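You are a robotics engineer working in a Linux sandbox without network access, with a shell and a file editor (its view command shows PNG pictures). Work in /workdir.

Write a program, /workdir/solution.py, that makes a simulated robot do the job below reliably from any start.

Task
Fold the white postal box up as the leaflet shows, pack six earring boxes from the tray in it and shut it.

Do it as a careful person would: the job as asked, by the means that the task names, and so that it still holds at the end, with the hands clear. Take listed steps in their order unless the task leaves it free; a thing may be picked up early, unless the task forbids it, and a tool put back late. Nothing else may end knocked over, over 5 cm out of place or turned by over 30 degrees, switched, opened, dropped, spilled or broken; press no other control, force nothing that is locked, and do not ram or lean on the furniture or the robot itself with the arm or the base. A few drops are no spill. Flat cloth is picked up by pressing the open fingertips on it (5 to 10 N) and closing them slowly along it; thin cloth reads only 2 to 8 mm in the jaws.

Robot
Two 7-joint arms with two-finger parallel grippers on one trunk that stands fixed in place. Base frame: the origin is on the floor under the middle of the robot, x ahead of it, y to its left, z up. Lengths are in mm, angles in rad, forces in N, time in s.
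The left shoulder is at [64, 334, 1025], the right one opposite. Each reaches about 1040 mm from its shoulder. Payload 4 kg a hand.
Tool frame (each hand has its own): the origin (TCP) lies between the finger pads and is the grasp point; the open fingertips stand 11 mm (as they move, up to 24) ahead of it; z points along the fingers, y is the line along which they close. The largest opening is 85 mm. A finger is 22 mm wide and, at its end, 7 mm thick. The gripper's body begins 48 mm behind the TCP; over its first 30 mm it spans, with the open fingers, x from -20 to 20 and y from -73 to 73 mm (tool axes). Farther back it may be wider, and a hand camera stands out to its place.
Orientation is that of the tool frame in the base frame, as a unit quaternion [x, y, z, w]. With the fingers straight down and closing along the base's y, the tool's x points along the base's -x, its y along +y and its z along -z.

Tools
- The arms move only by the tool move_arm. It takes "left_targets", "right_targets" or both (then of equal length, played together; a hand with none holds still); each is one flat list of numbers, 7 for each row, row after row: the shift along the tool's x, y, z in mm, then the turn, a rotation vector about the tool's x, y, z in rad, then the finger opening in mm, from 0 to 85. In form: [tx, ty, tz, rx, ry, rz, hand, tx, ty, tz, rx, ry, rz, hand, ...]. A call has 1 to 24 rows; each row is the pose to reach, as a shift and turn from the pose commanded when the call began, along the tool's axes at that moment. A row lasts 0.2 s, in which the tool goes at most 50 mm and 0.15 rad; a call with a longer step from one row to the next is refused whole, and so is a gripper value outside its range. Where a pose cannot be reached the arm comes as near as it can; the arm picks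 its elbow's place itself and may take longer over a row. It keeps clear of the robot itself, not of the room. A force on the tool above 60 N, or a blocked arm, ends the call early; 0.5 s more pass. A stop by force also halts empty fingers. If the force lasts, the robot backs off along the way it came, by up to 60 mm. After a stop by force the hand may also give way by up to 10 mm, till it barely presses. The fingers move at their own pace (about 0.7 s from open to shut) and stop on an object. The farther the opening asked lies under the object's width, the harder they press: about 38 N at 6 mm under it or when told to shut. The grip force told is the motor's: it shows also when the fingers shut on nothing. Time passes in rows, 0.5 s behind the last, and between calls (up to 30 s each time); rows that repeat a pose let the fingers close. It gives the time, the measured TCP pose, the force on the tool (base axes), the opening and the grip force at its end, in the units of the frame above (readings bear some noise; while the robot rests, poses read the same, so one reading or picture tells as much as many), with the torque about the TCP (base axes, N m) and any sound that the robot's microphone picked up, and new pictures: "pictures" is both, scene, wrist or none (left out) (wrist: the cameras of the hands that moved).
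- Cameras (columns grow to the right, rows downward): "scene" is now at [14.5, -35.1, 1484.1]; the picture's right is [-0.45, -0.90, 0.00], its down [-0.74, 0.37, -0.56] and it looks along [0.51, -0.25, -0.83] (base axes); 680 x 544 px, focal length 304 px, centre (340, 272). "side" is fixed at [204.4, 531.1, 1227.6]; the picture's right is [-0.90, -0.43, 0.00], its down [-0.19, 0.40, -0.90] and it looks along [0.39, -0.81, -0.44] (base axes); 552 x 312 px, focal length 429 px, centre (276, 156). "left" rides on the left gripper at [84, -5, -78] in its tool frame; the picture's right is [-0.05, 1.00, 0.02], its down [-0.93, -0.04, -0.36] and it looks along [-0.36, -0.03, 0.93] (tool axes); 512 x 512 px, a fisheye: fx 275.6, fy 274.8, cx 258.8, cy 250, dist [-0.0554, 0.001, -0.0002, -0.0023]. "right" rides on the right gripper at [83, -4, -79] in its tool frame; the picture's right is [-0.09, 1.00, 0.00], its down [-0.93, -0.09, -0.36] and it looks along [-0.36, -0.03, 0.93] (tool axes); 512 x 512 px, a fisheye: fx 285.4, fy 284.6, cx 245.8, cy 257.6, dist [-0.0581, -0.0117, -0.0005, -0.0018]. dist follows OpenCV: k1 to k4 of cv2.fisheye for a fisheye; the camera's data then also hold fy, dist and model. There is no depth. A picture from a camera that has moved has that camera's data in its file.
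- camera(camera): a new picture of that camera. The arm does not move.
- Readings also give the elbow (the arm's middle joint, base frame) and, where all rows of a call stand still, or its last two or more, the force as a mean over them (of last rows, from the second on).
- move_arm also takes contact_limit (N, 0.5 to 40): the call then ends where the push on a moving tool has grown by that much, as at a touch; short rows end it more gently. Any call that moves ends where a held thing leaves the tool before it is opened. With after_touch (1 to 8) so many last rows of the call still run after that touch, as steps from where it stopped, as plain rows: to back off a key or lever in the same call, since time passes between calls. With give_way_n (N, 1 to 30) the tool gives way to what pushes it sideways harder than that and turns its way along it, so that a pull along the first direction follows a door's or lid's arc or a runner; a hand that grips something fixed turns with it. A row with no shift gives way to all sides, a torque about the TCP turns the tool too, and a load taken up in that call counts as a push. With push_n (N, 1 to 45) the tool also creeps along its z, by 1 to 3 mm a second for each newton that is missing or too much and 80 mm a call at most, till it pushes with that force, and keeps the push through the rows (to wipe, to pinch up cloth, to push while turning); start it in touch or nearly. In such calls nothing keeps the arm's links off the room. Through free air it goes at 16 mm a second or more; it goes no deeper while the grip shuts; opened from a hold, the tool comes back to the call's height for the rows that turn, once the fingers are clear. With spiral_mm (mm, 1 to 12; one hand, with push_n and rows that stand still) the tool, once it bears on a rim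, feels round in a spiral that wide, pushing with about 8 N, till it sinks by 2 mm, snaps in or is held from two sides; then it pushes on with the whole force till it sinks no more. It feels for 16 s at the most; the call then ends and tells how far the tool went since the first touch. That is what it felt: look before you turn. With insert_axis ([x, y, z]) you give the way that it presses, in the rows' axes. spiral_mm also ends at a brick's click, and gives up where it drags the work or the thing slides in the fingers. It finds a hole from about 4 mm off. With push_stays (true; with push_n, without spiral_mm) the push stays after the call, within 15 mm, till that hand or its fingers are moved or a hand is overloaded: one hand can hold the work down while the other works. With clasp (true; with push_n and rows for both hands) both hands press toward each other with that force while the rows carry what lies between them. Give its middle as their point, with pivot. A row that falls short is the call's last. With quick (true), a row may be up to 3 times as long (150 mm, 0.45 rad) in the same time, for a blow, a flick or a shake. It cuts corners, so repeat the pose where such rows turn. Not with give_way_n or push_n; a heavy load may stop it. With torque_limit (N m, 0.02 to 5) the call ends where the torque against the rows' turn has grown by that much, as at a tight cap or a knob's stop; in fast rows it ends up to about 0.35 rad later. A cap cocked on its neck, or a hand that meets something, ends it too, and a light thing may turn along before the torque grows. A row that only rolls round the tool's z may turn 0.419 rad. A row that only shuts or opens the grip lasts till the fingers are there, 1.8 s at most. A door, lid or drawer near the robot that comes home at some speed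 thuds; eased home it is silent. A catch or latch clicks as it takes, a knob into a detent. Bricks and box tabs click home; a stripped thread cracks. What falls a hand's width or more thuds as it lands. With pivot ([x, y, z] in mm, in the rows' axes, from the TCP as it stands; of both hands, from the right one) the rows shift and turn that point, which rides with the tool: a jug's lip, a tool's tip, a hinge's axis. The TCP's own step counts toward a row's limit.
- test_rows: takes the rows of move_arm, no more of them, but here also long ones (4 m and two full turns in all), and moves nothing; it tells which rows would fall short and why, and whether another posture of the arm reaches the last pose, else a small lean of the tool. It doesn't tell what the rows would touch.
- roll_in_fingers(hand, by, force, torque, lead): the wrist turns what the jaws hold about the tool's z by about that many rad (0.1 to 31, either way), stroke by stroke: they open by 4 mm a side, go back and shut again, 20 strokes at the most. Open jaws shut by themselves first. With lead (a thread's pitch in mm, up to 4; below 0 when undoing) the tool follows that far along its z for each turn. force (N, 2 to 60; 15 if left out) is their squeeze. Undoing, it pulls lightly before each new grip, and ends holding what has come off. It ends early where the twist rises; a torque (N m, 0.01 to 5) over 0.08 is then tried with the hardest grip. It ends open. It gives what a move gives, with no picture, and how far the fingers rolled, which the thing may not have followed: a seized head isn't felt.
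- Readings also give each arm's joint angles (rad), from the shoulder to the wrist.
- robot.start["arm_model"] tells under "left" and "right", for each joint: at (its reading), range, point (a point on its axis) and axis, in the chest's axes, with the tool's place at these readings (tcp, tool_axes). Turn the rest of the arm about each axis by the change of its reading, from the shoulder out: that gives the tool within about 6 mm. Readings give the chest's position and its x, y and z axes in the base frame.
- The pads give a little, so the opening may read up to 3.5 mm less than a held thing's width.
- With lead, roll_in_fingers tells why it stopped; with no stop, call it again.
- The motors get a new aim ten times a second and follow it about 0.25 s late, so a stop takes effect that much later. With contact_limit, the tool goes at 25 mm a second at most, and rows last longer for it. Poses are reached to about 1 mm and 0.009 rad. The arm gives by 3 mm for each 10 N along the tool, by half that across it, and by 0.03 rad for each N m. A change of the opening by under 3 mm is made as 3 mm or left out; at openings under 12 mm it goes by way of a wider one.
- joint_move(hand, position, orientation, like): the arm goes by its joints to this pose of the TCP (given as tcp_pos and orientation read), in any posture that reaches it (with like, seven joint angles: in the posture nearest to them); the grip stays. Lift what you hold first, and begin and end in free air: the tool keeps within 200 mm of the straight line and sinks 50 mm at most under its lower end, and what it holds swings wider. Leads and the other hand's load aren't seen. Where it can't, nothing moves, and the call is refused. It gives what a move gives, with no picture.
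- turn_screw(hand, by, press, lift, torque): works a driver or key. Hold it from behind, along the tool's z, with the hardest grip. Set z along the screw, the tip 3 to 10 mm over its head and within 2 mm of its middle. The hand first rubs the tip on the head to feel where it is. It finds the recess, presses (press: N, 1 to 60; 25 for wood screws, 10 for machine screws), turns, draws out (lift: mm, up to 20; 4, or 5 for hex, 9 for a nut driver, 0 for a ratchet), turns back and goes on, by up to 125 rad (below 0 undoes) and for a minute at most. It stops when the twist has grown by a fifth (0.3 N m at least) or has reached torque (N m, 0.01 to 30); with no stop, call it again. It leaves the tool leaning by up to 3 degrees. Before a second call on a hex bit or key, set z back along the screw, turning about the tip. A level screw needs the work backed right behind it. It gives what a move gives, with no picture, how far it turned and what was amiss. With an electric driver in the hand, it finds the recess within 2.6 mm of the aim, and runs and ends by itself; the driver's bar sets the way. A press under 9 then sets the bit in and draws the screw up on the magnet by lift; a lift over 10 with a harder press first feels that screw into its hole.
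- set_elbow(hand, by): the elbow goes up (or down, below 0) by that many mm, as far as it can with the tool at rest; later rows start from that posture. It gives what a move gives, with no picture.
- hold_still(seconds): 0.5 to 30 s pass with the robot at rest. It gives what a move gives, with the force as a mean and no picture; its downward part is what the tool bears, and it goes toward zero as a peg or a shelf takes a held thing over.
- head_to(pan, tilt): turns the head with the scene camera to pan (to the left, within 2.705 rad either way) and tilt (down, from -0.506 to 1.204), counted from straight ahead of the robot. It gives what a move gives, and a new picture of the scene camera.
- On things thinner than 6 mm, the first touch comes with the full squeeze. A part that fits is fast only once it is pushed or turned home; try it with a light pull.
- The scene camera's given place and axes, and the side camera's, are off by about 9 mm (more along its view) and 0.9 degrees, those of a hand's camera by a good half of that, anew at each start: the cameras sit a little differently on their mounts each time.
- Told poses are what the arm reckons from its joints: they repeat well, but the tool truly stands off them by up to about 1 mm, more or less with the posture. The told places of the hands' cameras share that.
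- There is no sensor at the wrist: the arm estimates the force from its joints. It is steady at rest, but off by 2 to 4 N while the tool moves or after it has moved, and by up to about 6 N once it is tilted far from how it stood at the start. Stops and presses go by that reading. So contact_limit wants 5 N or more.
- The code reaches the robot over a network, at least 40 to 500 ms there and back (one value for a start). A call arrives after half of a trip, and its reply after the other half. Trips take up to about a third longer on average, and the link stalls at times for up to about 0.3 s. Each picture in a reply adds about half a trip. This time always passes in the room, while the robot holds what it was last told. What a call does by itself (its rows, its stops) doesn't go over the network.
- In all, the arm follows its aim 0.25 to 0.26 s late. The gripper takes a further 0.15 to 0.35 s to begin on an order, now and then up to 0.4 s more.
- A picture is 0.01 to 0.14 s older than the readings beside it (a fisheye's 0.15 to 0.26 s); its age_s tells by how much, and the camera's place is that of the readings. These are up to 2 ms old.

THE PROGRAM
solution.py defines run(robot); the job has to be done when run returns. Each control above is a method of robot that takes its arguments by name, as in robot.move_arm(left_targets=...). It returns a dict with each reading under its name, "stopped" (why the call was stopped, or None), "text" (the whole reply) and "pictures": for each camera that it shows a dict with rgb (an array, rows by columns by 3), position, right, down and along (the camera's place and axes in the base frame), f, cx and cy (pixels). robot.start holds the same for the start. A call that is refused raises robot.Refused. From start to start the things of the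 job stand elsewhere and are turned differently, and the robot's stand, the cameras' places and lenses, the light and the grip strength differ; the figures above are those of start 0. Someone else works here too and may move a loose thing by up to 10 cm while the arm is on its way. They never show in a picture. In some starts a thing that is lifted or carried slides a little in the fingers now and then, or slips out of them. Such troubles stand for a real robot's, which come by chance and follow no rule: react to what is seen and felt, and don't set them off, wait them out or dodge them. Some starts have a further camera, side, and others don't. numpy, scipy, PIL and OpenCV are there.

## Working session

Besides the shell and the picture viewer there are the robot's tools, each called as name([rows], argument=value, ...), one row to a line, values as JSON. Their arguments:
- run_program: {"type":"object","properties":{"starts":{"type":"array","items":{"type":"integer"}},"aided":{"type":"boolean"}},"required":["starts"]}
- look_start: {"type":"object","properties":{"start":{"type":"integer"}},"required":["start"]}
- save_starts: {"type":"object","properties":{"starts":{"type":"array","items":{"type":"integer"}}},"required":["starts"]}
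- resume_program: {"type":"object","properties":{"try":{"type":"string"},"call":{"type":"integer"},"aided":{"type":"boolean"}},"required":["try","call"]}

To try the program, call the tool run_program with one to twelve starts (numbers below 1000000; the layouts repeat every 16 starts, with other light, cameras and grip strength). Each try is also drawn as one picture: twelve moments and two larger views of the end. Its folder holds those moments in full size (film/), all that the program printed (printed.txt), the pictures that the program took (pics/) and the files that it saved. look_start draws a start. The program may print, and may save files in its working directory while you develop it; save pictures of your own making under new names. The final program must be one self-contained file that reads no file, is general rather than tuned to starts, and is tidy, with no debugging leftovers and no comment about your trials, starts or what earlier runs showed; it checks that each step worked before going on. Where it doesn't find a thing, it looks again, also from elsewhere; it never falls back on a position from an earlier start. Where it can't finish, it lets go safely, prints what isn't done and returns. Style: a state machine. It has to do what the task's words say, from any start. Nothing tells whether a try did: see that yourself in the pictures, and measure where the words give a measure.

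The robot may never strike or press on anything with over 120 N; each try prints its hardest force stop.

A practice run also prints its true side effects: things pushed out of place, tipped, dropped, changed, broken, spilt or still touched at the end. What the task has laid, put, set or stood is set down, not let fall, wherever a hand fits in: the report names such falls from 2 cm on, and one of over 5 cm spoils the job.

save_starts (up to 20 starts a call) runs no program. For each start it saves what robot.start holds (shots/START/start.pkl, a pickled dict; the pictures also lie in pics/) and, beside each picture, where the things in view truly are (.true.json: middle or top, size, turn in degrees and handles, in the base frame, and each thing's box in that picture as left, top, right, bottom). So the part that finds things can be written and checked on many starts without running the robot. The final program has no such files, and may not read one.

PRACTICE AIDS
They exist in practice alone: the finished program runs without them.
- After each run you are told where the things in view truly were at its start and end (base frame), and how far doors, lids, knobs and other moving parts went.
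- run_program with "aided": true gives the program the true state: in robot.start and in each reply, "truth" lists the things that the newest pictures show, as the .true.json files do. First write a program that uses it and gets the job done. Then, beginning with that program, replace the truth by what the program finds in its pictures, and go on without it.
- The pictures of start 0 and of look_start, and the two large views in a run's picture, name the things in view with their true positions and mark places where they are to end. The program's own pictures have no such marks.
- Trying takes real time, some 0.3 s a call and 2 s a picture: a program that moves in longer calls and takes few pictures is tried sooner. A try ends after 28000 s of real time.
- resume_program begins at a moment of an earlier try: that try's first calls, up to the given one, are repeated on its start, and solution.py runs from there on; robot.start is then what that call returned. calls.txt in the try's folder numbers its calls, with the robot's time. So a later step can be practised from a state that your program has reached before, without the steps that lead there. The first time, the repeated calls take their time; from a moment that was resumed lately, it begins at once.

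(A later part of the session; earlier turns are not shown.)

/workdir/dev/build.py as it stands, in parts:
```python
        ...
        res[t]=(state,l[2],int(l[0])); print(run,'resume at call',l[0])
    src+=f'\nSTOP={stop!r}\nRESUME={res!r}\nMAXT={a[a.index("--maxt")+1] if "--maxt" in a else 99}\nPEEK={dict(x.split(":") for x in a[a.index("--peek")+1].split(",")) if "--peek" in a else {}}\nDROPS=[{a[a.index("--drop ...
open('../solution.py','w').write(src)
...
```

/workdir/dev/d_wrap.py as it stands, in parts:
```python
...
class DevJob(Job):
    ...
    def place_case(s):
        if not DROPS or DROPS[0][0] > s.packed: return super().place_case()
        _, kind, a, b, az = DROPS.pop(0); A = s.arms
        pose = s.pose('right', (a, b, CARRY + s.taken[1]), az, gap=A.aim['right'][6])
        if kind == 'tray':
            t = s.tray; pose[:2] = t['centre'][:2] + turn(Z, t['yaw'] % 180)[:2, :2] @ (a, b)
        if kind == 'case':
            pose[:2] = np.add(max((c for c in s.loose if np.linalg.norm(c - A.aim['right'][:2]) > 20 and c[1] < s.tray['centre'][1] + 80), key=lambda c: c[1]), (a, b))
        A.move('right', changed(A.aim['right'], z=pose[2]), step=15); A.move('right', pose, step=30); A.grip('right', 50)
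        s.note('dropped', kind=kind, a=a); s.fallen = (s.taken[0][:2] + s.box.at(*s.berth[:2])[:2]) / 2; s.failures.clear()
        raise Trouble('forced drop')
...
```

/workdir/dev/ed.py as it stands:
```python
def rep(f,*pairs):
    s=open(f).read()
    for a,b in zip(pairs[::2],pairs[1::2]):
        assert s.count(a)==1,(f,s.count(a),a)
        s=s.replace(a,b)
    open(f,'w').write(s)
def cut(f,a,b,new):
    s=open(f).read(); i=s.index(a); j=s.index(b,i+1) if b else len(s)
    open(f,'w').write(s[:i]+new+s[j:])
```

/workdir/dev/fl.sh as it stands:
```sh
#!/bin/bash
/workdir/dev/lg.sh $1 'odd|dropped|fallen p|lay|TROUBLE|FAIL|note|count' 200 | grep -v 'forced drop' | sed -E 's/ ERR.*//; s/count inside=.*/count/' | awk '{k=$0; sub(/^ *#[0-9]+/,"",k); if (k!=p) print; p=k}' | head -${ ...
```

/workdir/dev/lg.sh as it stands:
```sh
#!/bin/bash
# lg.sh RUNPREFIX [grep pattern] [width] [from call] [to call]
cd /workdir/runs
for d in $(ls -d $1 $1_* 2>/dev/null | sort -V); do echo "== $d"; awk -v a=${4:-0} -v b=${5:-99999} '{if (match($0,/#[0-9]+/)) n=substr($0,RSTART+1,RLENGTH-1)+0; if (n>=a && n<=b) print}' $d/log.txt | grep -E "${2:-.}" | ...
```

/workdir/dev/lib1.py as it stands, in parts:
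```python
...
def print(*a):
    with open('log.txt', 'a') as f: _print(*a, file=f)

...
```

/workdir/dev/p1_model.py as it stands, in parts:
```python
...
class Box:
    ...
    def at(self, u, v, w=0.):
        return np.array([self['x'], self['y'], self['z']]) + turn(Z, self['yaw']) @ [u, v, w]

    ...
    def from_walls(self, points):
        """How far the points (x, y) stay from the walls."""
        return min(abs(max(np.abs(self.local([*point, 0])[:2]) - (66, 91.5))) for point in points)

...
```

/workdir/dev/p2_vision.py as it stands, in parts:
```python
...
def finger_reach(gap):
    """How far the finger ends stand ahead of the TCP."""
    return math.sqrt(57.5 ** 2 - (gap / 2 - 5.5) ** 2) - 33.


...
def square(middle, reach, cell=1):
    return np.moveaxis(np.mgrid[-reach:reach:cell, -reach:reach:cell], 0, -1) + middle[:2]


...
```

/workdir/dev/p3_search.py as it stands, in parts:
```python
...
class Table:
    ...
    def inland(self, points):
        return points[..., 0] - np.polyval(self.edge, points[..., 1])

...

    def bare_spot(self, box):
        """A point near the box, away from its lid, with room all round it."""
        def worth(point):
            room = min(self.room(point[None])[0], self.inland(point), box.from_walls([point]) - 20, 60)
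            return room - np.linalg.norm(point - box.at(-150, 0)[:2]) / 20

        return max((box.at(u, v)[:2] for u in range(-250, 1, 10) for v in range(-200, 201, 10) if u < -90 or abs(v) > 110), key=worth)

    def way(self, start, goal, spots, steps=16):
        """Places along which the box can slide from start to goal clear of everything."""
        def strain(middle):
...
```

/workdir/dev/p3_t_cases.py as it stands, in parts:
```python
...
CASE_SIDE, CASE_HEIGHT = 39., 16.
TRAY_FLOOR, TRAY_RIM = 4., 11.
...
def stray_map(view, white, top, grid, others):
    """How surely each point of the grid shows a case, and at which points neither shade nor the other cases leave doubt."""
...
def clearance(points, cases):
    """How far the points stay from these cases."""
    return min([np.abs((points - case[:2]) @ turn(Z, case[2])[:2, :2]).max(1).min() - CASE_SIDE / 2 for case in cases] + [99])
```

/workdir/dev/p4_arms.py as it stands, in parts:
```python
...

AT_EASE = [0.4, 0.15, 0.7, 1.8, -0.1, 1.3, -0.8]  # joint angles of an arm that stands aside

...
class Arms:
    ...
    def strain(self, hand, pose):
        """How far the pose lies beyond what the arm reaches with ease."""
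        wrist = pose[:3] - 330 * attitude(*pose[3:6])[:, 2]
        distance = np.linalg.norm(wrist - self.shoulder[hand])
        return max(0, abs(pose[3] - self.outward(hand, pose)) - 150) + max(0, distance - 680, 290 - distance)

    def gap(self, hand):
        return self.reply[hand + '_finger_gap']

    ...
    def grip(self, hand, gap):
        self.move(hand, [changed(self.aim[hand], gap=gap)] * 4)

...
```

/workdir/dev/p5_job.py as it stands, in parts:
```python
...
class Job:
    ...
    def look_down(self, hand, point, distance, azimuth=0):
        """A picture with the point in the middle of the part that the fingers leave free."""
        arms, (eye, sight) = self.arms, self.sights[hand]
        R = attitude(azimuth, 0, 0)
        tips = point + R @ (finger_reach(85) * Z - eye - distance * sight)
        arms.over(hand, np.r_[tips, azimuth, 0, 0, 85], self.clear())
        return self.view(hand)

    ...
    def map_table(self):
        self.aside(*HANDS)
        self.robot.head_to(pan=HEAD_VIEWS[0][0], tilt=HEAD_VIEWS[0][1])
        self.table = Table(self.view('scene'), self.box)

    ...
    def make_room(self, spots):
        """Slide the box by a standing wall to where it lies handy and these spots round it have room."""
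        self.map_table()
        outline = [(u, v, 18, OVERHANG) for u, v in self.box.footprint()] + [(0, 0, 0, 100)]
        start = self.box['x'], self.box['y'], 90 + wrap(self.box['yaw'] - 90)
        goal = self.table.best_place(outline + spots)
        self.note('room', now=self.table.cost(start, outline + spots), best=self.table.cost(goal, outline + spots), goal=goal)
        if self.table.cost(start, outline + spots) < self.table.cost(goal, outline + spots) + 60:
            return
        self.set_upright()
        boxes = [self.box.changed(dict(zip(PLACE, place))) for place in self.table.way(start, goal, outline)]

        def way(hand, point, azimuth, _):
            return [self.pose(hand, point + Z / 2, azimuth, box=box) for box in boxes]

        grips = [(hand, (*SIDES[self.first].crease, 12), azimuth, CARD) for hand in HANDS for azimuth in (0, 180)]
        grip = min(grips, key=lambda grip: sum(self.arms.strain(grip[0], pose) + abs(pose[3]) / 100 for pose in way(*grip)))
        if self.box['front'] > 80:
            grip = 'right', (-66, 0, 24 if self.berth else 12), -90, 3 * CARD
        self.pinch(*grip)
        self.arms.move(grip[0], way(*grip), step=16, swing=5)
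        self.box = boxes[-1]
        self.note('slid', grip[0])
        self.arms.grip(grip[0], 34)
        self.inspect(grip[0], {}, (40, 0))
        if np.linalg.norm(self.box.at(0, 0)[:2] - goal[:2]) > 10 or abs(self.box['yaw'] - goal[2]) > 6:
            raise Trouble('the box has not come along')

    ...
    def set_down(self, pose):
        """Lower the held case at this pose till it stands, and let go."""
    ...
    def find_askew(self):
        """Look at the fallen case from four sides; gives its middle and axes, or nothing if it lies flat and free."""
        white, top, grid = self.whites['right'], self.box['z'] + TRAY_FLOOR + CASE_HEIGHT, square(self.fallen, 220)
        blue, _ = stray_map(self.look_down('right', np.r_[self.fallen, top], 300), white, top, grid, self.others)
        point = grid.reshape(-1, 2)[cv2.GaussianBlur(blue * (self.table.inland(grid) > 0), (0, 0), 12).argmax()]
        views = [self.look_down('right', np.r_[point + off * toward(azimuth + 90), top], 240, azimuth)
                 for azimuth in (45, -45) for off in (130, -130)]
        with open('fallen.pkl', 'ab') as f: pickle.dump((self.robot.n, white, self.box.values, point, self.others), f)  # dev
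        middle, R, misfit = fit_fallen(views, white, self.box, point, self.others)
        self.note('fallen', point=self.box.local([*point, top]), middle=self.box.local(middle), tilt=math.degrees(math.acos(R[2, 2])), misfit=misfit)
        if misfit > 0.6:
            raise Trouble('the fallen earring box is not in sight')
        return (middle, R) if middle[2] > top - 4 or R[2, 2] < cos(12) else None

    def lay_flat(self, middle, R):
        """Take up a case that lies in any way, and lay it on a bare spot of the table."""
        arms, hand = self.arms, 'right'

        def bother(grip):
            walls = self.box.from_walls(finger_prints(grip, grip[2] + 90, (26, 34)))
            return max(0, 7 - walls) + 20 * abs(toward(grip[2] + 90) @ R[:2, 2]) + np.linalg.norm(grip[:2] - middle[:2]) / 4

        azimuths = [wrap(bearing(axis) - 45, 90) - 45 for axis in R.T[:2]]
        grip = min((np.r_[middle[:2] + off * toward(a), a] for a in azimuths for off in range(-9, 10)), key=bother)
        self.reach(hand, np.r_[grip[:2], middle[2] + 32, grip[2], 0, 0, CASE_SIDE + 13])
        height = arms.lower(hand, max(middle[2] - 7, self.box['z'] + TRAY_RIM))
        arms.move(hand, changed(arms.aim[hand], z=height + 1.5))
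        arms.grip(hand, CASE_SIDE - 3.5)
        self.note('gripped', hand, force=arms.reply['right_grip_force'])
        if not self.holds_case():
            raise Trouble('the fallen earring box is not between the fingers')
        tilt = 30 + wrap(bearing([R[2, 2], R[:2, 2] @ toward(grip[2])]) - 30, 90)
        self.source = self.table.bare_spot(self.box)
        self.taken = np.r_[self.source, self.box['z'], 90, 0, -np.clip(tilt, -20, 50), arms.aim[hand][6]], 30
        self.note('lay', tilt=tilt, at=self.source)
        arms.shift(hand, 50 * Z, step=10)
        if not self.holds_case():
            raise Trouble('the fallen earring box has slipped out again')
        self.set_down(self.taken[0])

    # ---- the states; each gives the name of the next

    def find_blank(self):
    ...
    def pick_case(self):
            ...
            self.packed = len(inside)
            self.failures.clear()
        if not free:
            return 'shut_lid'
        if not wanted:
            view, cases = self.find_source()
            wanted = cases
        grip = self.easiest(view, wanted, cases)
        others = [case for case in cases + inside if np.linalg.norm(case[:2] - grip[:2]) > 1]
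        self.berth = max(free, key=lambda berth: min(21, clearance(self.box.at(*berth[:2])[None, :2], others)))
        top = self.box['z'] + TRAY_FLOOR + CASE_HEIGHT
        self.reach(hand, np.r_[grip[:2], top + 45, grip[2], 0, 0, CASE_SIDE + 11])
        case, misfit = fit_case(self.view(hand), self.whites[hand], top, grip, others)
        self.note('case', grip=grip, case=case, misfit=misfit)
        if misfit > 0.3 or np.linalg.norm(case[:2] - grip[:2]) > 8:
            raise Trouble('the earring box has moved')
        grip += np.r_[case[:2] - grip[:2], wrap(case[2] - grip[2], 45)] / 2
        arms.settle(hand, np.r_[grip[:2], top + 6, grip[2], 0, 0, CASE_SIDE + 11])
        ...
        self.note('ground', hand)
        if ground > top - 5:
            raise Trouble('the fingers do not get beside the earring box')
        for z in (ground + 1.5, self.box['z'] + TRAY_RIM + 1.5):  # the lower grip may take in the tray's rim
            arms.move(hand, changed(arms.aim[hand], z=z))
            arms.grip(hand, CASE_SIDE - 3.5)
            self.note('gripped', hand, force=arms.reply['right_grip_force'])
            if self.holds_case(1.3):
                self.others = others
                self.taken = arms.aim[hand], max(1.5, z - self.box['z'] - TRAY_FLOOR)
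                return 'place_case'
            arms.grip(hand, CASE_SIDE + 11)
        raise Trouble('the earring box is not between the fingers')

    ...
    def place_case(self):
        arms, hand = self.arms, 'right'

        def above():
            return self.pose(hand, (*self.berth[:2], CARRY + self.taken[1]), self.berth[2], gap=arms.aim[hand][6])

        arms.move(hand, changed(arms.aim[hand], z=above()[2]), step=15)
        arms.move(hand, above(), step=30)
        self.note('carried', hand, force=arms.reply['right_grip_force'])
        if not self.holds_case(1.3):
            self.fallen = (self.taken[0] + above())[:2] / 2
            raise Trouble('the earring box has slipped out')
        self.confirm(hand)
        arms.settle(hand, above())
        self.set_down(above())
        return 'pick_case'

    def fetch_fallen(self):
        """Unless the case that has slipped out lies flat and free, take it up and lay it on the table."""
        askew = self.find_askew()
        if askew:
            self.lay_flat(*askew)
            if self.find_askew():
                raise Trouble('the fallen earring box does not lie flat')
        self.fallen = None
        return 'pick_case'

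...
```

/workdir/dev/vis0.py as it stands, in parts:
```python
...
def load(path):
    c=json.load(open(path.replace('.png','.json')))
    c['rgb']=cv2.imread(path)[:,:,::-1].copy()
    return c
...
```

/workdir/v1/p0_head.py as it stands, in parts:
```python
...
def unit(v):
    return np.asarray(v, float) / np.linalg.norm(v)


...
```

resume_program(try="081_start216", call=475, aided=true)

```text
start 216: the program ran to its end; ended at 1651 s after 372 calls; force stops 0; side effects: none; picture: runs/084_start216/film.png
truly, at the start (base frame, mm): white postal box middle [513.0, -67.0, 735.0], turned -105.0 degrees; earring box middle [539.0, -295.0, 746.0], turned -64.0 degrees; white postal box inside top [515.0, -67.0, 737.0], turned -105.0 degrees; earring box middle [672.0, -381.0, 746.0], turned -88.0 degrees; earring box middle [608.0, -366.0, 746.0], turned 10.0 degrees; earring box middle [599.0, -297.0, 746.0], turned 29.0 degrees; earring box middle [692.0, -311.0, 746.0], turned -168.0 degrees; earring box middle [540.0, -363.0, 746.0], turned 76.0 degrees; white postal box inner wall middle [387.0, -34.0, 735.0], turned to 0.0 degrees (shut 90.0, open 0.0); white postal box wall top middle [407.0, -39.0, 735.0], turned to -0.0 degrees (shut 90.0, open 0.0); white postal box left front ear middle [456.0, 62.0, 735.0], turned to 0.0 degrees (shut 90.0, open 0.0); white postal box front wall middle [428.0, -45.0, 735.0], turned to -0.0 degrees (shut 90.0, open 0.0); white postal box left side middle [541.0, 40.0, 735.0], turned to 0.0 degrees (shut 90.0, open 0.0); white postal box right front ear middle [400.0, -151.0, 735.0], turned to 0.0 degrees (shut 90.0, open 0.0); tray middle [604.0, -342.0, 739.0], turned -100.0 degrees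; white postal box right side middle [486.0, -174.0, 735.0], turned to 0.0 degrees (shut 90.0, open 0.0)
truly, at the end (base frame, mm): white postal box middle [449.0, -58.0, 735.0], turned -1.0 degrees; earring box middle [398.0, -29.0, 745.0], turned -178.0 degrees; white postal box inside top [449.0, -57.0, 737.0], turned -1.0 degrees; earring box middle [498.0, -32.0, 745.0], turned -1.0 degrees; earring box middle [396.0, -73.0, 745.0], turned 0.0 degrees; earring box middle [497.0, -76.0, 745.0], turned -2.0 degrees; earring box middle [446.0, -82.0, 745.0], turned -91.0 degrees; earring box middle [447.0, -27.0, 745.0], turned -91.0 degrees; white postal box wall top middle [448.0, -125.0, 772.0], turned to 88.3 degrees (shut 90.0, open 0.0); white postal box left side middle [358.0, -57.0, 754.0], turned to 90.2 degrees (shut 90.0, open 0.0); white postal box left lid wing middle [366.0, 79.0, 816.0], turned to 95.7 degrees (shut 90.0, open 0.0); white postal box inner wall middle [448.0, -121.0, 754.0], turned to 90.6 degrees (shut 90.0, open 0.0); white postal box front wall middle [448.0, -128.0, 754.0], turned to 89.2 degrees (shut 90.0, open 0.0); white postal box left back ear middle [379.0, 4.0, 754.0], turned to 102.5 degrees (shut 90.0, open 0.0); white postal box lid middle [452.0, 85.0, 804.0], turned to 4.1 degrees (shut 90.0, open 0.0); white postal box lid flap middle [453.0, 128.0, 863.0], turned to 53.6 degrees (shut 90.0, open 0.0)
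truly, parts that move: white postal box inner wall turns from 90 (shut) to 0 (open) degrees: 0 at the start, 0 to 90.6 on the way, 90.6 at the end; white postal box wall top turns from 90 (shut) to 0 (open) degrees: -0 at the start, -0 to 88.3 on the way, 88.3 at the end; white postal box left front ear turns from 90 (shut) to 0 (open) degrees: 0 at the start, 0 to 0 on the way, 0 at the end; white postal box front wall turns from 90 (shut) to 0 (open) degrees: -0 at the start, -0 to 89.2 on the way, 89.2 at the end; white postal box left side turns from 90 (shut) to 0 (open) degrees: 0 at the start, 0 to 90.3 on the way, 90.2 at the end; white postal box right front ear turns from 90 (shut) to 0 (open) degrees: 0 at the start, 0 to 89.4 on the way, 89.4 at the end; white postal box right side turns from 90 (shut) to 0 (open) degrees: 0 at the start, 0 to 88.8 on the way, 88.8 at the end; white postal box lid flap turns from 90 (shut) to 0 (open) degrees: 53.6 at the start, 53.6 to 53.6 on the way, 53.6 at the end
place_case: forced drop
place_case: forced drop
fetch_fallen: the fallen earring box does not lie flat
place_case: forced drop
place_case: forced drop
```

```bash
cd /workdir/dev; ./fl.sh 084_start216 80
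```

```text
== 084_start216
#478 dropped kind=box a=-10
 #486 odd [([-9, 21, 23], 27)]
#498 fallen point=[-9.9 9.7 20 ] middle=[-8.6 21 22.7] tilt=24.6 misfit=0.04
#504 lay tilt=20.7 at=[450.6 -208.5]
#528 fallen point=[-150.9 -3.5 20 ] middle=[-149.4 1.3 8.6] tilt=1.58 misfit=0.11
#531 count
#546 dropped kind=box a=-58
 #554 odd [([-48, 56, 23], 90)]
#566 fallen point=[-45.6 66.7 20 ] middle=[-37 57.6 32.5] tilt=37.7 misfit=0.10
#572 lay tilt=-37.7 at=[451.1 -208.4]
 #582 odd [([-152, 1, 20], 90)]
#594 fallen point=[-153.6 1.6 20 ] middle=[-151.8 0.3 19.4] tilt=89.9 misfit=0.24
#594 TROUBLE text=the fallen earring box does not lie flat
 #601 odd [([-151, -2, 20], 90)]
#613 fallen point=[-152.9 -1.1 20 ] middle=[-151.2 -2.4 19.5] tilt=89.3 misfit=0.23
#619 lay tilt=89.3 at=[448.4 -209 ]
#642 fallen point=[-162.9 -2.2 20 ] middle=[-163.9 -1.2 8.7] tilt=1.54 misfit=0.11
#645 count
#662 dropped kind=box a=6
 #670 odd [([6, 50, 28], 0)]
#682 fallen point=[7.4 79 20 ] middle=[6 52.6 28.8] tilt=5.1 misfit=0.03
#688 lay tilt=-4.3 at=[448.3 -209 ]
#710 fallen point=[-145 -1.1 20 ] middle=[-146.1 -0.4 8.5] tilt=1.43 misfit=0.11
#713 count
#729 dropped kind=box a=-68
 #737 odd [([-96, -10, 20], 90)]
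#749 fallen point=[-95.1 -8.1 20 ] middle=[-94.1 -9.3 19.7] tilt=89.9 misfit=0.15
#755 lay tilt=90.1 at=[448.1 -209.1]
#778 fallen point=[-160.1 -1.5 20 ] middle=[-162.9 -0.6 9.4] tilt=4.1 misfit=0.11
#781 count
 #799 odd [([-24, 0, 54], 0)]
#811 count
 #835 odd [([30, 1, 56], 1)]
#847 count
```

```bash
cd /workdir/dev; cut -d' ' -f1,2 ../runs/081_start216/states.txt | head -5; cut -d' ' -f1,2 ../runs/075_start216/states.txt | grep -n case | head -4; python3 - <<'E'
import json,glob
f=glob.glob('/workdir/shots/0/pics/*scene*.true.json')[0]
for t in json.load(open(f)):
    if t['name']=='tray': print(t)
E
./build.py --resume 075_start216 pick_case 0 --stop shut_lid --maxt 20 --drops "(0,'case',-12,14,-60),(0,'tray',0,78,-90),(1,'case',20,0,-20),(1,'tray',-115,10,-45),(2,'box',-20,88,-90),(2,'box',62,10,-90),(3,'box',10,50,-60),(5,'box',10,10,-45),(5,'box',50,30,-90)"
```

```text
340 pick_case
361 place_case
373 pick_case
389 place_case
401 pick_case
14:340 pick_case
15:362 place_case
16:374 pick_case
17:391 place_case
075_start216 resume at call 340Traceback (most recent call last):
  File "<stdin>", line 4, in <module>
TypeError: string indices must be integers, not 'str'
```

resume_program(try="075_start216", call=340, aided=true)

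```text
start 216: the program ran to its end; ended at 1358 s after 327 calls; force stops 0; side effects: none; picture: runs/085_start216/film.png
truly, at the start (base frame, mm): white postal box middle [513.0, -67.0, 735.0], turned -105.0 degrees; earring box middle [539.0, -295.0, 746.0], turned -64.0 degrees; white postal box inside top [515.0, -67.0, 737.0], turned -105.0 degrees; earring box middle [672.0, -381.0, 746.0], turned -88.0 degrees; earring box middle [608.0, -366.0, 746.0], turned 10.0 degrees; earring box middle [599.0, -297.0, 746.0], turned 29.0 degrees; earring box middle [692.0, -311.0, 746.0], turned -168.0 degrees; earring box middle [540.0, -363.0, 746.0], turned 76.0 degrees; white postal box inner wall middle [387.0, -34.0, 735.0], turned to 0.0 degrees (shut 90.0, open 0.0); white postal box wall top middle [407.0, -39.0, 735.0], turned to -0.0 degrees (shut 90.0, open 0.0); white postal box left front ear middle [456.0, 62.0, 735.0], turned to 0.0 degrees (shut 90.0, open 0.0); white postal box front wall middle [428.0, -45.0, 735.0], turned to -0.0 degrees (shut 90.0, open 0.0); white postal box left side middle [541.0, 40.0, 735.0], turned to 0.0 degrees (shut 90.0, open 0.0); white postal box right front ear middle [400.0, -151.0, 735.0], turned to 0.0 degrees (shut 90.0, open 0.0); tray middle [604.0, -342.0, 739.0], turned -100.0 degrees; white postal box right side middle [486.0, -174.0, 735.0], turned to 0.0 degrees (shut 90.0, open 0.0)
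truly, at the end (base frame, mm): white postal box middle [451.0, -58.0, 735.0], turned -1.0 degrees; earring box middle [451.0, -210.0, 742.0], turned 90.0 degrees; white postal box inside top [451.0, -56.0, 737.0], turned -1.0 degrees; earring box middle [450.0, -205.0, 758.0], turned -90.0 degrees; earring box middle [399.0, -28.0, 745.0], turned 0.0 degrees; earring box middle [727.0, -318.0, 751.0], turned 81.0 degrees; earring box middle [684.0, -307.0, 746.0], turned -175.0 degrees; earring box middle [540.0, -363.0, 746.0], turned 76.0 degrees; grooved roller middle [442.0, 354.0, 762.0], turned -95.0 degrees; plain roller middle [513.0, 356.0, 762.0], turned -95.0 degrees; white postal box lid flap middle [453.0, 129.0, 863.0], turned to 53.6 degrees (shut 90.0, open 0.0); pressure screw middle [591.0, 344.0, 763.0], turned -95.0 degrees; bridge nut middle [427.0, 538.0, 741.0], turned -95.0 degrees; hand wheel middle [620.0, 252.0, 791.0], turned 85.0 degrees; pressure screw middle [652.0, 338.0, 763.0], turned -95.0 degrees; bridge plate middle [505.0, 563.0, 740.0], turned -95.0 degrees
truly, parts that move: white postal box inner wall turns from 90 (shut) to 0 (open) degrees: 0 at the start, 0 to 90.5 on the way, 90.5 at the end; white postal box wall top turns from 90 (shut) to 0 (open) degrees: -0 at the start, -0 to 88.4 on the way, 88.4 at the end; white postal box left front ear turns from 90 (shut) to 0 (open) degrees: 0 at the start, 0 to 0 on the way, 0 at the end; white postal box front wall turns from 90 (shut) to 0 (open) degrees: -0 at the start, -0 to 89.2 on the way, 89.2 at the end; white postal box left side turns from 90 (shut) to 0 (open) degrees: 0 at the start, 0 to 90.3 on the way, 90.3 at the end; white postal box right front ear turns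 from 90 (shut) to 0 (open) degrees: 0 at the start, 0 to 89.4 on the way, 89.4 at the end; white postal box right side turns from 90 (shut) to 0 (open) degrees: 0 at the start, 0 to 88.9 on the way, 88.9 at the end; white postal box lid flap turns from 90 (shut) to 0 (open) degrees: 53.6 at the start, 53.6 to 53.6 on the way, 53.6 at the end
place_case: forced drop
place_case: forced drop
fetch_fallen: the fallen earring box does not lie flat
place_case: forced drop
fetch_fallen: the fallen earring box is not between the fingers
fetch_fallen: a hand does not get to its place
fetch_fallen: a hand does not get to its place
pick_case: the earring box has moved
fetch_fallen: a hand does not get to its place
fetch_fallen: a hand does not get to its place
fetch_fallen: a hand does not get to its place
pick_case: the earring box has moved
Not done: pick case, place case, shut lid, check lid. 1 of six earring boxes are packed.
```

```bash
cd /workdir/dev; ./fl.sh 085_start216 80 | cut -c1-260; ./lg.sh 085_start216 'at \[' 250 | head
```

```text
== 085_start216
#344 count
#364 dropped kind=case a=-12
 #372 odd [([-223, -138, 29], 0)]
#384 fallen point=[-208 -134.2 20 ] middle=[-223.8 -138.4 28.3] tilt=4.7 misfit=0.11
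#389 lay tilt=-3.7 at=[450.6 -208.5]
#411 fallen point=[-150.4 -3 20 ] middle=[-151.2 -0.3 8.6] tilt=1.22 misfit=0.10
#414 count
#430 dropped kind=tray a=0
 #438 odd [([-266, -76, 21], 29)]
#450 fallen point=[-259.1 -76.2 20 ] middle=[-265.5 -76.6 20.1] tilt=28.9 misfit=0.09
#456 lay tilt=-28.8 at=[450.8 -208.4]
 #466 odd [([-147, 1, 25], 0)]
#478 fallen point=[-324.1 -215.2 20 ] middle=[-321.9 -222 14 ] tilt=12.8 misfit=0.40
#478 TROUBLE text=the fallen earring box does not lie flat
 #485 odd [([-147, 1, 25], 0)]
#497 fallen point=[-323.9 -213.4 20 ] middle=[-322.4 -222 13 ] tilt=10.7 misfit=0.40
 #500 odd [([-147, 1, 25], 0)]
#500 count
 #503 odd [([-147, 0, 25], 0)]
 #518 odd [([-147, 0, 25], 0), ([28, 51, 53], 0)]
 #530 odd [([-149, -0, 25], 0)]
#530 count
 #533 odd [([-147, -1, 25], 0)]
#547 dropped kind=case a=20
 #555 odd [([-147, 1, 25], 0), ([-260, -276, 21], 51)]
 #559 note: ['right hand out of reach, approached as far as the arm can: row 7 (row 7: joint 4 at its end (1 is at the shoulder); short by 7 mm and 0 rad)']
 #561 odd [([-147, 1, 25], 0), ([-260, -276, 21], 51)]
#567 fallen point=[-251.7 -249.7 20 ] middle=[-254.7 -256.8 25.6] tilt=25.6 misfit=0.39
#573 TROUBLE text=the fallen earring box is not between the fingers
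 at [('fetch_fallen', 1609), ('lay_flat', 1300)]
 #581 odd [([-147, 1, 25], 0), ([-260, -276, 18], 31)]
 #585 note: ['right hand out of reach, approached as far as the arm can: row 7 (row 7: joint 4 at its end (1 is at the shoulder); short by 29 mm and 0 rad)']
 #586 note: ['right hand out of reach, approached as far as the arm can: row 1 (row 1: joint 4 at its end (1 is at the shoulder); short by 28 mm and 0.017 rad)']
#586 TROUBLE text=a hand does not get to its place
 #593 odd [([-147, 1, 25], 0), ([-259, -276, 18], 31)]
 #597 note: ['right hand out of reach, approached as far as the arm can: row 7 (row 7: joint 4 at its end (1 is at the shoulder); short by 31 mm and 0 rad)']
 #598 note: ['right hand out of reach, approached as far as the arm can: row 1 (row 1: joint 4 at its end (1 is at the shoulder); short by 29 mm and 0.017 rad)']
#598 TROUBLE text=a hand does not get to its place
 #605 odd [([-147, 1, 25], 0), ([-259, -276, 18], 31)]
#605 count
 #608 odd [([-147, 0, 25], 0), ([-262, -276, 18], 31)]
#613 TROUBLE text=the earring box has moved
 #621 odd [([-147, 0, 25], 0), ([-259, -277, 18], 31)]
 #625 note: ['right hand out of reach, approached as far as the arm can: row 7 (row 7: joint 4 at its end (1 is at the shoulder); short by 32 mm and 0 rad)']
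 #626 note: ['right hand out of reach, approached as far as the arm can: row 1 (row 1: joint 4 at its end (1 is at the shoulder); short by 30 mm and 0 rad)']
#626 TROUBLE text=a hand does not get to its place
 #633 odd [([-147, 0, 25], 0), ([-259, -277, 18], 31)]
 #637 note: ['right hand out of reach, approached as far as the arm can: row 7 (row 7: joint 4 at its end (1 is at the shoulder); short by 31 mm and 0 rad)']
 #638 note: ['right hand out of reach, approached as far as the arm can: row 1 (row 1: joint 4 at its end (1 is at the shoulder); short by 30 mm and 0 rad)']
#638 TROUBLE text=a hand does not get to its place
 #645 odd [([-147, 0, 25], 0), ([-259, -277, 18], 31)]
 #649 note: ['right hand out of reach, approached as far as the arm can: row 7 (row 7: joint 4 at its end (1 is at the shoulder); short by 31 mm and 0 rad)']
 #650 note: ['right hand out of reach, approached as far as the arm can: row 1 (row 1: joint 4 at its end (1 is at the shoulder); short by 29 mm and 0.017 rad)']
#650 TROUBLE text=a hand does not get to its place
 #657 odd [([-147, 0, 25], 0), ([-259, -277, 18], 31)]
#657 count
 #660 odd [([-147, -1, 25], 0), ([-260, -278, 18], 31)]
#665 TROUBLE text=the earring box has moved
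== 085_start216
 at [('place_case', 1796)]
 at [('place_case', 1796)]
 at [('fetch_fallen', 1611)]
 at [('place_case', 1796)]
 at [('fetch_fallen', 1609), ('lay_flat', 1300)]
 at [('fetch_fallen', 1607), ('find_askew', 1275), ('look_down', 965), ('over', 792), ('glide', 778)]
 at [('fetch_fallen', 1607), ('find_askew', 1275), ('look_down', 965), ('over', 792), ('glide', 778)]
 at [('pick_case', 1554)]
 at [('fetch_fallen', 1607), ('find_askew', 1275), ('look_down', 965), ('over', 792), ('glide', 778)]
```

```bash
cd /workdir/dev; cat ed.py | head -20; cd ../runs; grep -l "slipped out" */printed.txt | while read f; do echo $f $(grep -c "slipped out" $f); done
```

```text
def rep(f,*pairs):
    s=open(f).read()
    for a,b in zip(pairs[::2],pairs[1::2]):
        assert s.count(a)==1,(f,s.count(a),a)
        s=s.replace(a,b)
    open(f,'w').write(s)
def cut(f,a,b,new):
    s=open(f).read(); i=s.index(a); j=s.index(b,i+1) if b else len(s)
    open(f,'w').write(s[:i]+new+s[j:])
051_start11/printed.txt 1
075_start209/printed.txt 1
079_start312/printed.txt 1
```

```bash
cd /workdir/dev; python3 - <<'E'
import importlib.util
sp=importlib.util.spec_from_file_location('ed','/workdir/dev/ed.py'); ed=importlib.util.module_from_spec(sp); sp.loader.exec_module(ed)
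ed.cut('p3_search.py','    def bare_spot(','    def way(','''    def bare_spot(self, box, cases):
        """A point near the box, away from its lid, with room all round it."""
        def worth(point):
            room = min(self.room(point[None])[0], clearance(point[None], cases), self.inland(point), box.from_walls([point]) - 20)
            return min(room, 60) - np.linalg.norm(point - box.at(-150, 0)[:2]) / 20

        spots = [(u, v) for u in range(-250, 1, 10) for v in range(-200, 201, 10) if u < -90 or abs(v) > 110]
        return max((box.at(*spot)[:2] for spot in spots), key=worth)

''')
ed.rep('p4_arms.py','''AT_EASE =''','''ARM, HAND = 680., 330.  # the longest easy stretch from shoulder to wrist, and the way from there to the finger ends
AT_EASE =''',
'''pose[:3] - 330 * attitude''','''pose[:3] - HAND * attitude''','distance - 680,','distance - ARM,',
'''    def gap(self, hand):''','''    def within_reach(self, hand, point):
        """The nearest point at that height which the upright hand reaches."""
        stretch = point + HAND * Z - self.shoulder[hand]
        excess = np.linalg.norm(stretch[:2]) - math.sqrt(ARM ** 2 - stretch[2] ** 2)
        return point - max(0, excess) * np.r_[unit(stretch[:2]), 0]

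    def gap(self, hand):''')
ed.rep('p5_job.py','''        tips = point + R @ (finger_reach(85) * Z - eye - distance * sight)
''','''        tips = arms.within_reach(hand, point + R @ (finger_reach(85) * Z - eye - distance * sight))
''',
'''        white, top, grid = self.whites['right'], self.box['z'] + TRAY_FLOOR + CASE_HEIGHT, square(self.fallen, 220)
        blue, _ = stray_map(self.look_down('right', np.r_[self.fallen, top], 300), white, top, grid, self.others)
        point = grid.reshape(-1, 2)[cv2.GaussianBlur(blue * (self.table.inland(grid) > 0), (0, 0), 12).argmax()]
''','''        white, top, middle = self.whites['right'], self.box['z'] + TRAY_FLOOR + CASE_HEIGHT, np.mean(self.fallen, 0)
        grid = square(middle, 260)
        blue, _ = stray_map(self.look_down('right', np.r_[middle, top], 300), white, top, grid, self.others)
        near = np.min([np.linalg.norm(grid - point, axis=2) for point in self.fallen], 0) < 90
        point = grid.reshape(-1, 2)[cv2.GaussianBlur(blue * near * (self.table.inland(grid) > 0), (0, 0), 12).argmax()]
''',
'''        self.source = self.table.bare_spot(self.box)
        self.taken = np.r_[self.source, self.box['z'], 90,''','''        spot = self.table.bare_spot(self.box, self.others)
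        self.fallen = np.linspace(middle[:2], spot, 10)
        self.taken = np.r_[spot, self.box['z'], 90,''',
'''tilt=tilt, at=self.source)''','''tilt=tilt, at=spot)''',
'''        self.set_down(self.taken[0])

    # ---- the states''','''        self.set_down(self.taken[0])
        self.fallen = [spot]

    # ---- the states''',
'''            self.fallen = (self.taken[0] + above())[:2] / 2
''','''            self.fallen = np.linspace(self.taken[0][:2], above()[:2], 10)
''',
'''        others = [case for case in cases + inside if np.linalg.norm(case[:2] - grip[:2]) > 1]
        self.berth =''','''        self.others = others = [case for case in cases + inside if np.linalg.norm(case[:2] - grip[:2]) > 1]
        self.fallen = [grip[:2]] if self.failures[self.state] else None  # what resists twice may lie askew
        self.berth =''',
'''                self.others = others
                self.taken = arms.aim[hand], max(1.5, z - self.box['z'] - TRAY_FLOOR)
''','''                self.taken, self.fallen = (arms.aim[hand], max(1.5, z - self.box['z'] - TRAY_FLOOR)), None
''')
ed.rep('d_wrap.py','s.fallen = (s.taken[0][:2] + s.box.at(*s.berth[:2])[:2]) / 2','s.fallen = np.linspace(s.taken[0][:2], s.box.at(*s.berth[:2])[:2], 10)')
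E
grep -n "self.source" p5_job.py
```

```text
64:        self.whites, self.first, self.source, self.berth, self.taken = {}, None, None, None, None
734:                self.source = min(cases, key=lambda case: np.abs(cases - case)[:, :2].sum(), default=None)
735:            if self.source is not None:
736:                view = self.look_down('right', np.r_[self.source[:2], self.box['z']], 290)
737:                cases = [case for case in self.cases_in(view, self.source, 170) if not self.in_box(case)]
739:                    self.source = np.mean(cases, 0)
```

```bash
cd /workdir/dev; python3 - <<'E'
import importlib.util
sp=importlib.util.spec_from_file_location('ed','/workdir/dev/ed.py'); ed=importlib.util.module_from_spec(sp); sp.loader.exec_module(ed)
ed.cut('p3_search.py','    def bare_spot(','    def way(','''    def bare_spot(self, box):
        """A point near the box, away from its lid, with room all round it."""
        def worth(point):
            room = min(self.room(point[None])[0], self.inland(point), box.from_walls([point]) - 20, 60)
            return room - np.linalg.norm(point - box.at(-150, 0)[:2]) / 20

        spots = [(u, v) for u in range(-250, 1, 10) for v in range(-200, 201, 10) if u < -90 or abs(v) > 110]
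        return max((box.at(*spot)[:2] for spot in spots), key=worth)

''')
ed.rep('p5_job.py','''        spot = self.table.bare_spot(self.box, self.others)
''','''        spot = self.table.bare_spot(self.box)
''','''        self.fallen = [spot]
''','''        self.source, self.fallen = spot, [spot]
''','''        askew = self.find_askew()
''','''        self.map_table()
        askew = self.find_askew()
''')
E
./build.py --resume 075_start216 pick_case 0 --stop shut_lid --maxt 20 --drops "(0,'case',-12,14,-60),(0,'tray',0,78,-90),(1,'case',20,0,-20),(1,'tray',-115,10,-45),(2,'box',-20,88,-90),(2,'box',62,10,-90),(3,'box',10,50,-60),(5,'box',10,10,-45),(5,'box',50,30,-90)"
```

```text
075_start216 resume at call 340
```

resume_program(try="075_start216", call=340, aided=true)

```text
start 216: the program ran to its end; ended at 2276 s after 867 calls; force stops 0; side effects: none; picture: runs/086_start216/film.png
truly, at the start (base frame, mm): white postal box middle [513.0, -67.0, 735.0], turned -105.0 degrees; earring box middle [539.0, -295.0, 746.0], turned -64.0 degrees; white postal box inside top [515.0, -67.0, 737.0], turned -105.0 degrees; earring box middle [672.0, -381.0, 746.0], turned -88.0 degrees; earring box middle [608.0, -366.0, 746.0], turned 10.0 degrees; earring box middle [599.0, -297.0, 746.0], turned 29.0 degrees; earring box middle [692.0, -311.0, 746.0], turned -168.0 degrees; earring box middle [540.0, -363.0, 746.0], turned 76.0 degrees; white postal box inner wall middle [387.0, -34.0, 735.0], turned to 0.0 degrees (shut 90.0, open 0.0); white postal box wall top middle [407.0, -39.0, 735.0], turned to -0.0 degrees (shut 90.0, open 0.0); white postal box left front ear middle [456.0, 62.0, 735.0], turned to 0.0 degrees (shut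 90.0, open 0.0); white postal box front wall middle [428.0, -45.0, 735.0], turned to -0.0 degrees (shut 90.0, open 0.0); white postal box left side middle [541.0, 40.0, 735.0], turned to 0.0 degrees (shut 90.0, open 0.0); white postal box right front ear middle [400.0, -151.0, 735.0], turned to 0.0 degrees (shut 90.0, open 0.0); tray middle [604.0, -342.0, 739.0], turned -100.0 degrees; white postal box right side middle [486.0, -174.0, 735.0], turned to 0.0 degrees (shut 90.0, open 0.0)
truly, at the end (base frame, mm): white postal box middle [445.0, -58.0, 735.0], turned 0.0 degrees; earring box middle [396.0, -49.0, 761.0], turned -59.0 degrees; white postal box inside top [445.0, -56.0, 737.0], turned 0.0 degrees; earring box middle [493.0, -26.0, 745.0], turned -89.0 degrees; earring box middle [389.0, -30.0, 745.0], turned 94.0 degrees; earring box middle [443.0, -81.0, 745.0], turned 0.0 degrees; earring box middle [393.0, -74.0, 745.0], turned -179.0 degrees; earring box middle [492.0, -73.0, 745.0], turned 91.0 degrees; grooved roller middle [442.0, 354.0, 762.0], turned -95.0 degrees; plain roller middle [513.0, 356.0, 762.0], turned -95.0 degrees; white postal box lid flap middle [443.0, 130.0, 862.0], turned to 53.5 degrees (shut 90.0, open 0.0); pressure screw middle [591.0, 344.0, 763.0], turned -95.0 degrees; bridge nut middle [427.0, 538.0, 741.0], turned -95.0 degrees; hand wheel middle [620.0, 252.0, 791.0], turned 85.0 degrees; pressure screw middle [652.0, 338.0, 763.0], turned -95.0 degrees; tray middle [604.0, -341.0, 739.0], turned -100.0 degrees
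truly, parts that move: white postal box inner wall turns from 90 (shut) to 0 (open) degrees: 0 at the start, 0 to 90.5 on the way, 90.5 at the end; white postal box wall top turns from 90 (shut) to 0 (open) degrees: -0 at the start, -0 to 88.4 on the way, 88.3 at the end; white postal box left front ear turns from 90 (shut) to 0 (open) degrees: 0 at the start, 0 to 89.5 on the way, 89.5 at the end; white postal box front wall turns from 90 (shut) to 0 (open) degrees: -0 at the start, -0 to 89.2 on the way, 89.2 at the end; white postal box left side turns from 90 (shut) to 0 (open) degrees: 0 at the start, 0 to 92.1 on the way, 92.1 at the end; white postal box right front ear turns from 90 (shut) to 0 (open) degrees: 0 at the start, 0 to 89.4 on the way, 89.4 at the end; white postal box right side turns from 90 (shut) to 0 (open) degrees: 0 at the start, 0 to 88.9 on the way, 88.8 at the end; white postal box lid flap turns from 90 (shut) to 0 (open) degrees: 53.6 at the start, 53.5 to 53.6 on the way, 53.5 at the end
place_case: forced drop
place_case: forced drop
place_case: forced drop
place_case: forced drop
fetch_fallen: a hand does not get to its place
fetch_fallen: a hand does not get to its place
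fetch_fallen: a hand does not get to its place
place_case: forced drop
place_case: forced drop
place_case: forced drop
fetch_fallen: the fallen earring box is not in sight
fetch_fallen: the fallen earring box is not in sight
fetch_fallen: the fallen earring box is not in sight
pick_case: the earring box is not between the fingers
pick_case: the earring box is not between the fingers
pick_case: something is in the way of the right hand
fetch_fallen: the fallen earring box is not between the fingers
pick_case: no earring box is in sight
pick_case: no earring box is in sight
pick_case: no earring box is in sight
pick_case: no earring box is in sight
```

```bash
cd /workdir/dev; ./fl.sh 086_start216 130 | cut -c1-200
```

```text
== 086_start216
#344 count
#365 dropped kind=case a=-12
 #376 odd [([-223, -137, 29], 0)]
#388 fallen point=[-208.3 -132.8 20 ] middle=[-224.2 -137.3 28.5] tilt=5.6 misfit=0.12
#394 lay tilt=-4 at=[450.6 -208.5]
#416 fallen point=[-151 -1 20] middle=[-151.6 0 9.3] tilt=3.7 misfit=0.11
#419 count
#438 dropped kind=tray a=0
 #449 odd [([-264, -77, 21], 29)]
#461 fallen point=[-257.2 -79.7 20 ] middle=[-264.3 -77.2 19.7] tilt=27.6 misfit=0.09
#467 lay tilt=-27.6 at=[370.6 -208.3]
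#490 fallen point=[-146 79 20] middle=[-146.7 79.8 8.8] tilt=2.4 misfit=0.10
#493 count
 #510 odd [([29, 49, 54], 0)]
#522 count
#539 dropped kind=case a=20
 #550 odd [([-251, -275, 23], 36)]
#562 fallen point=[-318.8 -224.5 20 ] middle=[-322.1 -223 13.7] tilt=16.5 misfit=0.56
#568 lay tilt=16.5 at=[439.8 -298.4]
 #578 odd [([-251, -275, 23], 36)]
#590 fallen point=[-237 8 20] middle=[-237.6 9 9.3] tilt=3.8 misfit=0.11
 #593 odd [([-251, -275, 23], 36)]
#593 count
 #596 odd [([-253, -276, 23], 36)]
#608 dropped kind=tray a=-115
 #619 odd [([-251, -275, 23], 36)]
 #620 note: ['right hand out of reach, approached as far as the arm can: row 10 (row 10: joint 4 at its end (1 is at the shoulder); short by 39 mm and 0.07 rad)']
 #621 note: ['right hand out of reach, approached as far as the arm can: row 1 (row 1: joint 4 at its end (1 is at the shoulder); short by 40 mm and 0.07 rad)']
#621 TROUBLE text=a hand does not get to its place
 #631 odd [([-251, -275, 23], 36)]
 #632 note: ['right hand out of reach, approached as far as the arm can: row 10 (row 10: joint 4 at its end (1 is at the shoulder); short by 40 mm and 0.07 rad)']
 #633 note: ['right hand out of reach, approached as far as the arm can: row 1 (row 1: joint 4 at its end (1 is at the shoulder); short by 39 mm and 0.07 rad)']
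#633 TROUBLE text=a hand does not get to its place
 #643 odd [([-251, -275, 23], 36)]
 #644 note: ["right hand out of reach, approached as far as the arm can: row 10 (row 10: the arm would meet the robot's body; short by 40 mm and 0.087 rad)"]
 #645 note: ["right hand out of reach, approached as far as the arm can: row 1 (row 1: the arm would meet the robot's body; short by 40 mm and 0.07 rad)"]
#645 TROUBLE text=a hand does not get to its place
 #652 odd [([-251, -275, 23], 36)]
#652 count
 #655 odd [([-253, -277, 23], 36)]
 #669 odd [([28, -50, 56], 1), ([-253, -277, 23], 36)]
 #681 odd [([-252, -277, 23], 36)]
#681 count
 #684 odd [([-251, -278, 23], 36)]
#696 dropped kind=box a=-20
 #707 odd [([-252, -275, 23], 36), ([-19, 77, 23], 90)]
#719 fallen point=[-10 83.1 20 ] middle=[-19.1 80.4 23.5] tilt=80 misfit=0.09
#726 lay tilt=100 at=[450 -208.4]
 #736 odd [([-252, -275, 23], 36)]
#748 fallen point=[-164 0 20] middle=[-164.8 0.8 9 ] tilt=2.7 misfit=0.11
 #751 odd [([-252, -275, 23], 36)]
#751 count
 #754 odd [([-253, -276, 23], 36)]
#766 dropped kind=box a=62
 #778 odd [([-252, -275, 23], 36), ([59, 12, 16], 13)]
#790 fallen point=[51.3 14.9 20 ] middle=[58.8 12.6 17.6] tilt=21.7 misfit=0.04
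#796 lay tilt=21.7 at=[449.7 -208.4]
 #806 odd [([-252, -275, 23], 36)]
#818 fallen point=[-156 -0 20] middle=[-156.7 0.9 9.3] tilt=3.5 misfit=0.10
 #821 odd [([-252, -275, 23], 36)]
#821 count
 #824 odd [([-253, -277, 23], 36)]
 #837 odd [([-253, -277, 23], 36), ([-15, 50, 54], 0)]
 #849 odd [([-253, -277, 23], 36)]
#849 count
 #852 odd [([-252, -278, 23], 36)]
#872 dropped kind=box a=10
 #883 odd [([10, 51, 28], 0), ([-251, -276, 23], 36)]
#895 fallen point=[17.2 -27 20 ] middle=[33.8 -49.2 9.3] tilt=0.75 misfit=0.98
#895 TROUBLE text=the fallen earring box is not in sight
 #905 odd [([10, 51, 28], 0), ([-251, -276, 23], 36)]
#917 fallen point=[23.2 -27 20 ] middle=[32.2 -50.7 9.1] tilt=2.1 misfit=0.98
#917 TROUBLE text=the fallen earring box is not in sight
 #927 odd [([11, 51, 28], 0), ([-251, -276, 23], 36)]
#939 fallen point=[22.2 -27 20 ] middle=[32.9 -48.2 9.1] tilt=2.8 misfit=0.98
#939 TROUBLE text=the fallen earring box is not in sight
 #946 odd [([10, 51, 28], 0), ([-252, -276, 23], 36)]
#946 count
 #949 odd [([10, 49, 28], 0), ([-252, -278, 23], 36)]
 #964 odd [([10, 49, 28], 0), ([-261, -280, 17], 29), ([-15, -49, 52], 1)]
 #976 odd [([10, 49, 28], 0), ([-259, -281, 17], 29)]
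#976 count
 #979 odd [([9, 50, 28], 0), ([-259, -281, 17], 29)]
#994 TROUBLE text=the earring box is not between the fingers
 #1002 odd [([10, 51, 28], 0), ([-263, -278, 17], 29)]
#1002 count
 #1005 odd [([9, 50, 28], 0), ([-262, -280, 17], 29)]
#1019 TROUBLE text=the earring box is not between the fingers
 #1030 odd [([10, 51, 28], 0), ([-263, -278, 17], 27)]
#1042 fallen point=[-262.1 -279 20 ] middle=[-262.7 -278.4 16.9] tilt=30.5 misfit=0.09
#1047 lay tilt=30.5 at=[449.5 -208.4]
 #1057 odd [([10, 51, 28], 0)]
#1069 fallen point=[-150 -1 20] middle=[-150.7 -0.4 8.7] tilt=2 misfit=0.10
 #1072 odd [([10, 51, 28], 0)]
#1072 count
 #1077 odd [([10, 50, 28], 0)]
#1078 TROUBLE text=something is in the way of the right hand
 #1090 odd [([10, 51, 28], 0)]
#1102 fallen point=[29 56.1 20 ] middle=[29.2 55.9 21.2] tilt=26.4 misfit=0.10
#1109 TROUBLE text=the fallen earring box is not between the fingers
 at [('fetch_fallen', 1622), ('lay_flat', 1310)]
 #1117 odd [([10, 49, 28], 0)]
#1117 count
 #1120 odd [([9, 47, 28], 0)]
 #1134 odd [([9, 47, 28], 0), ([-24, 1, 54], 1)]
 #1146 odd [([9, 46, 28], 0)]
#1146 count
 #1149 odd [([9, 47, 28], 0)]
#1159 TROUBLE text=no earring box is in sight
 #1165 odd [([10, 49, 28], 0)]
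#1165 count
#1175 TROUBLE text=no earring box is in sight
 #1181 odd [([10, 49, 28], 0)]
#1181 count
#1191 TROUBLE text=no earring box is in sight
 #1197 odd [([10, 48, 28], 0)]
#1197 count
#1207 TROUBLE text=no earring box is in sight
```

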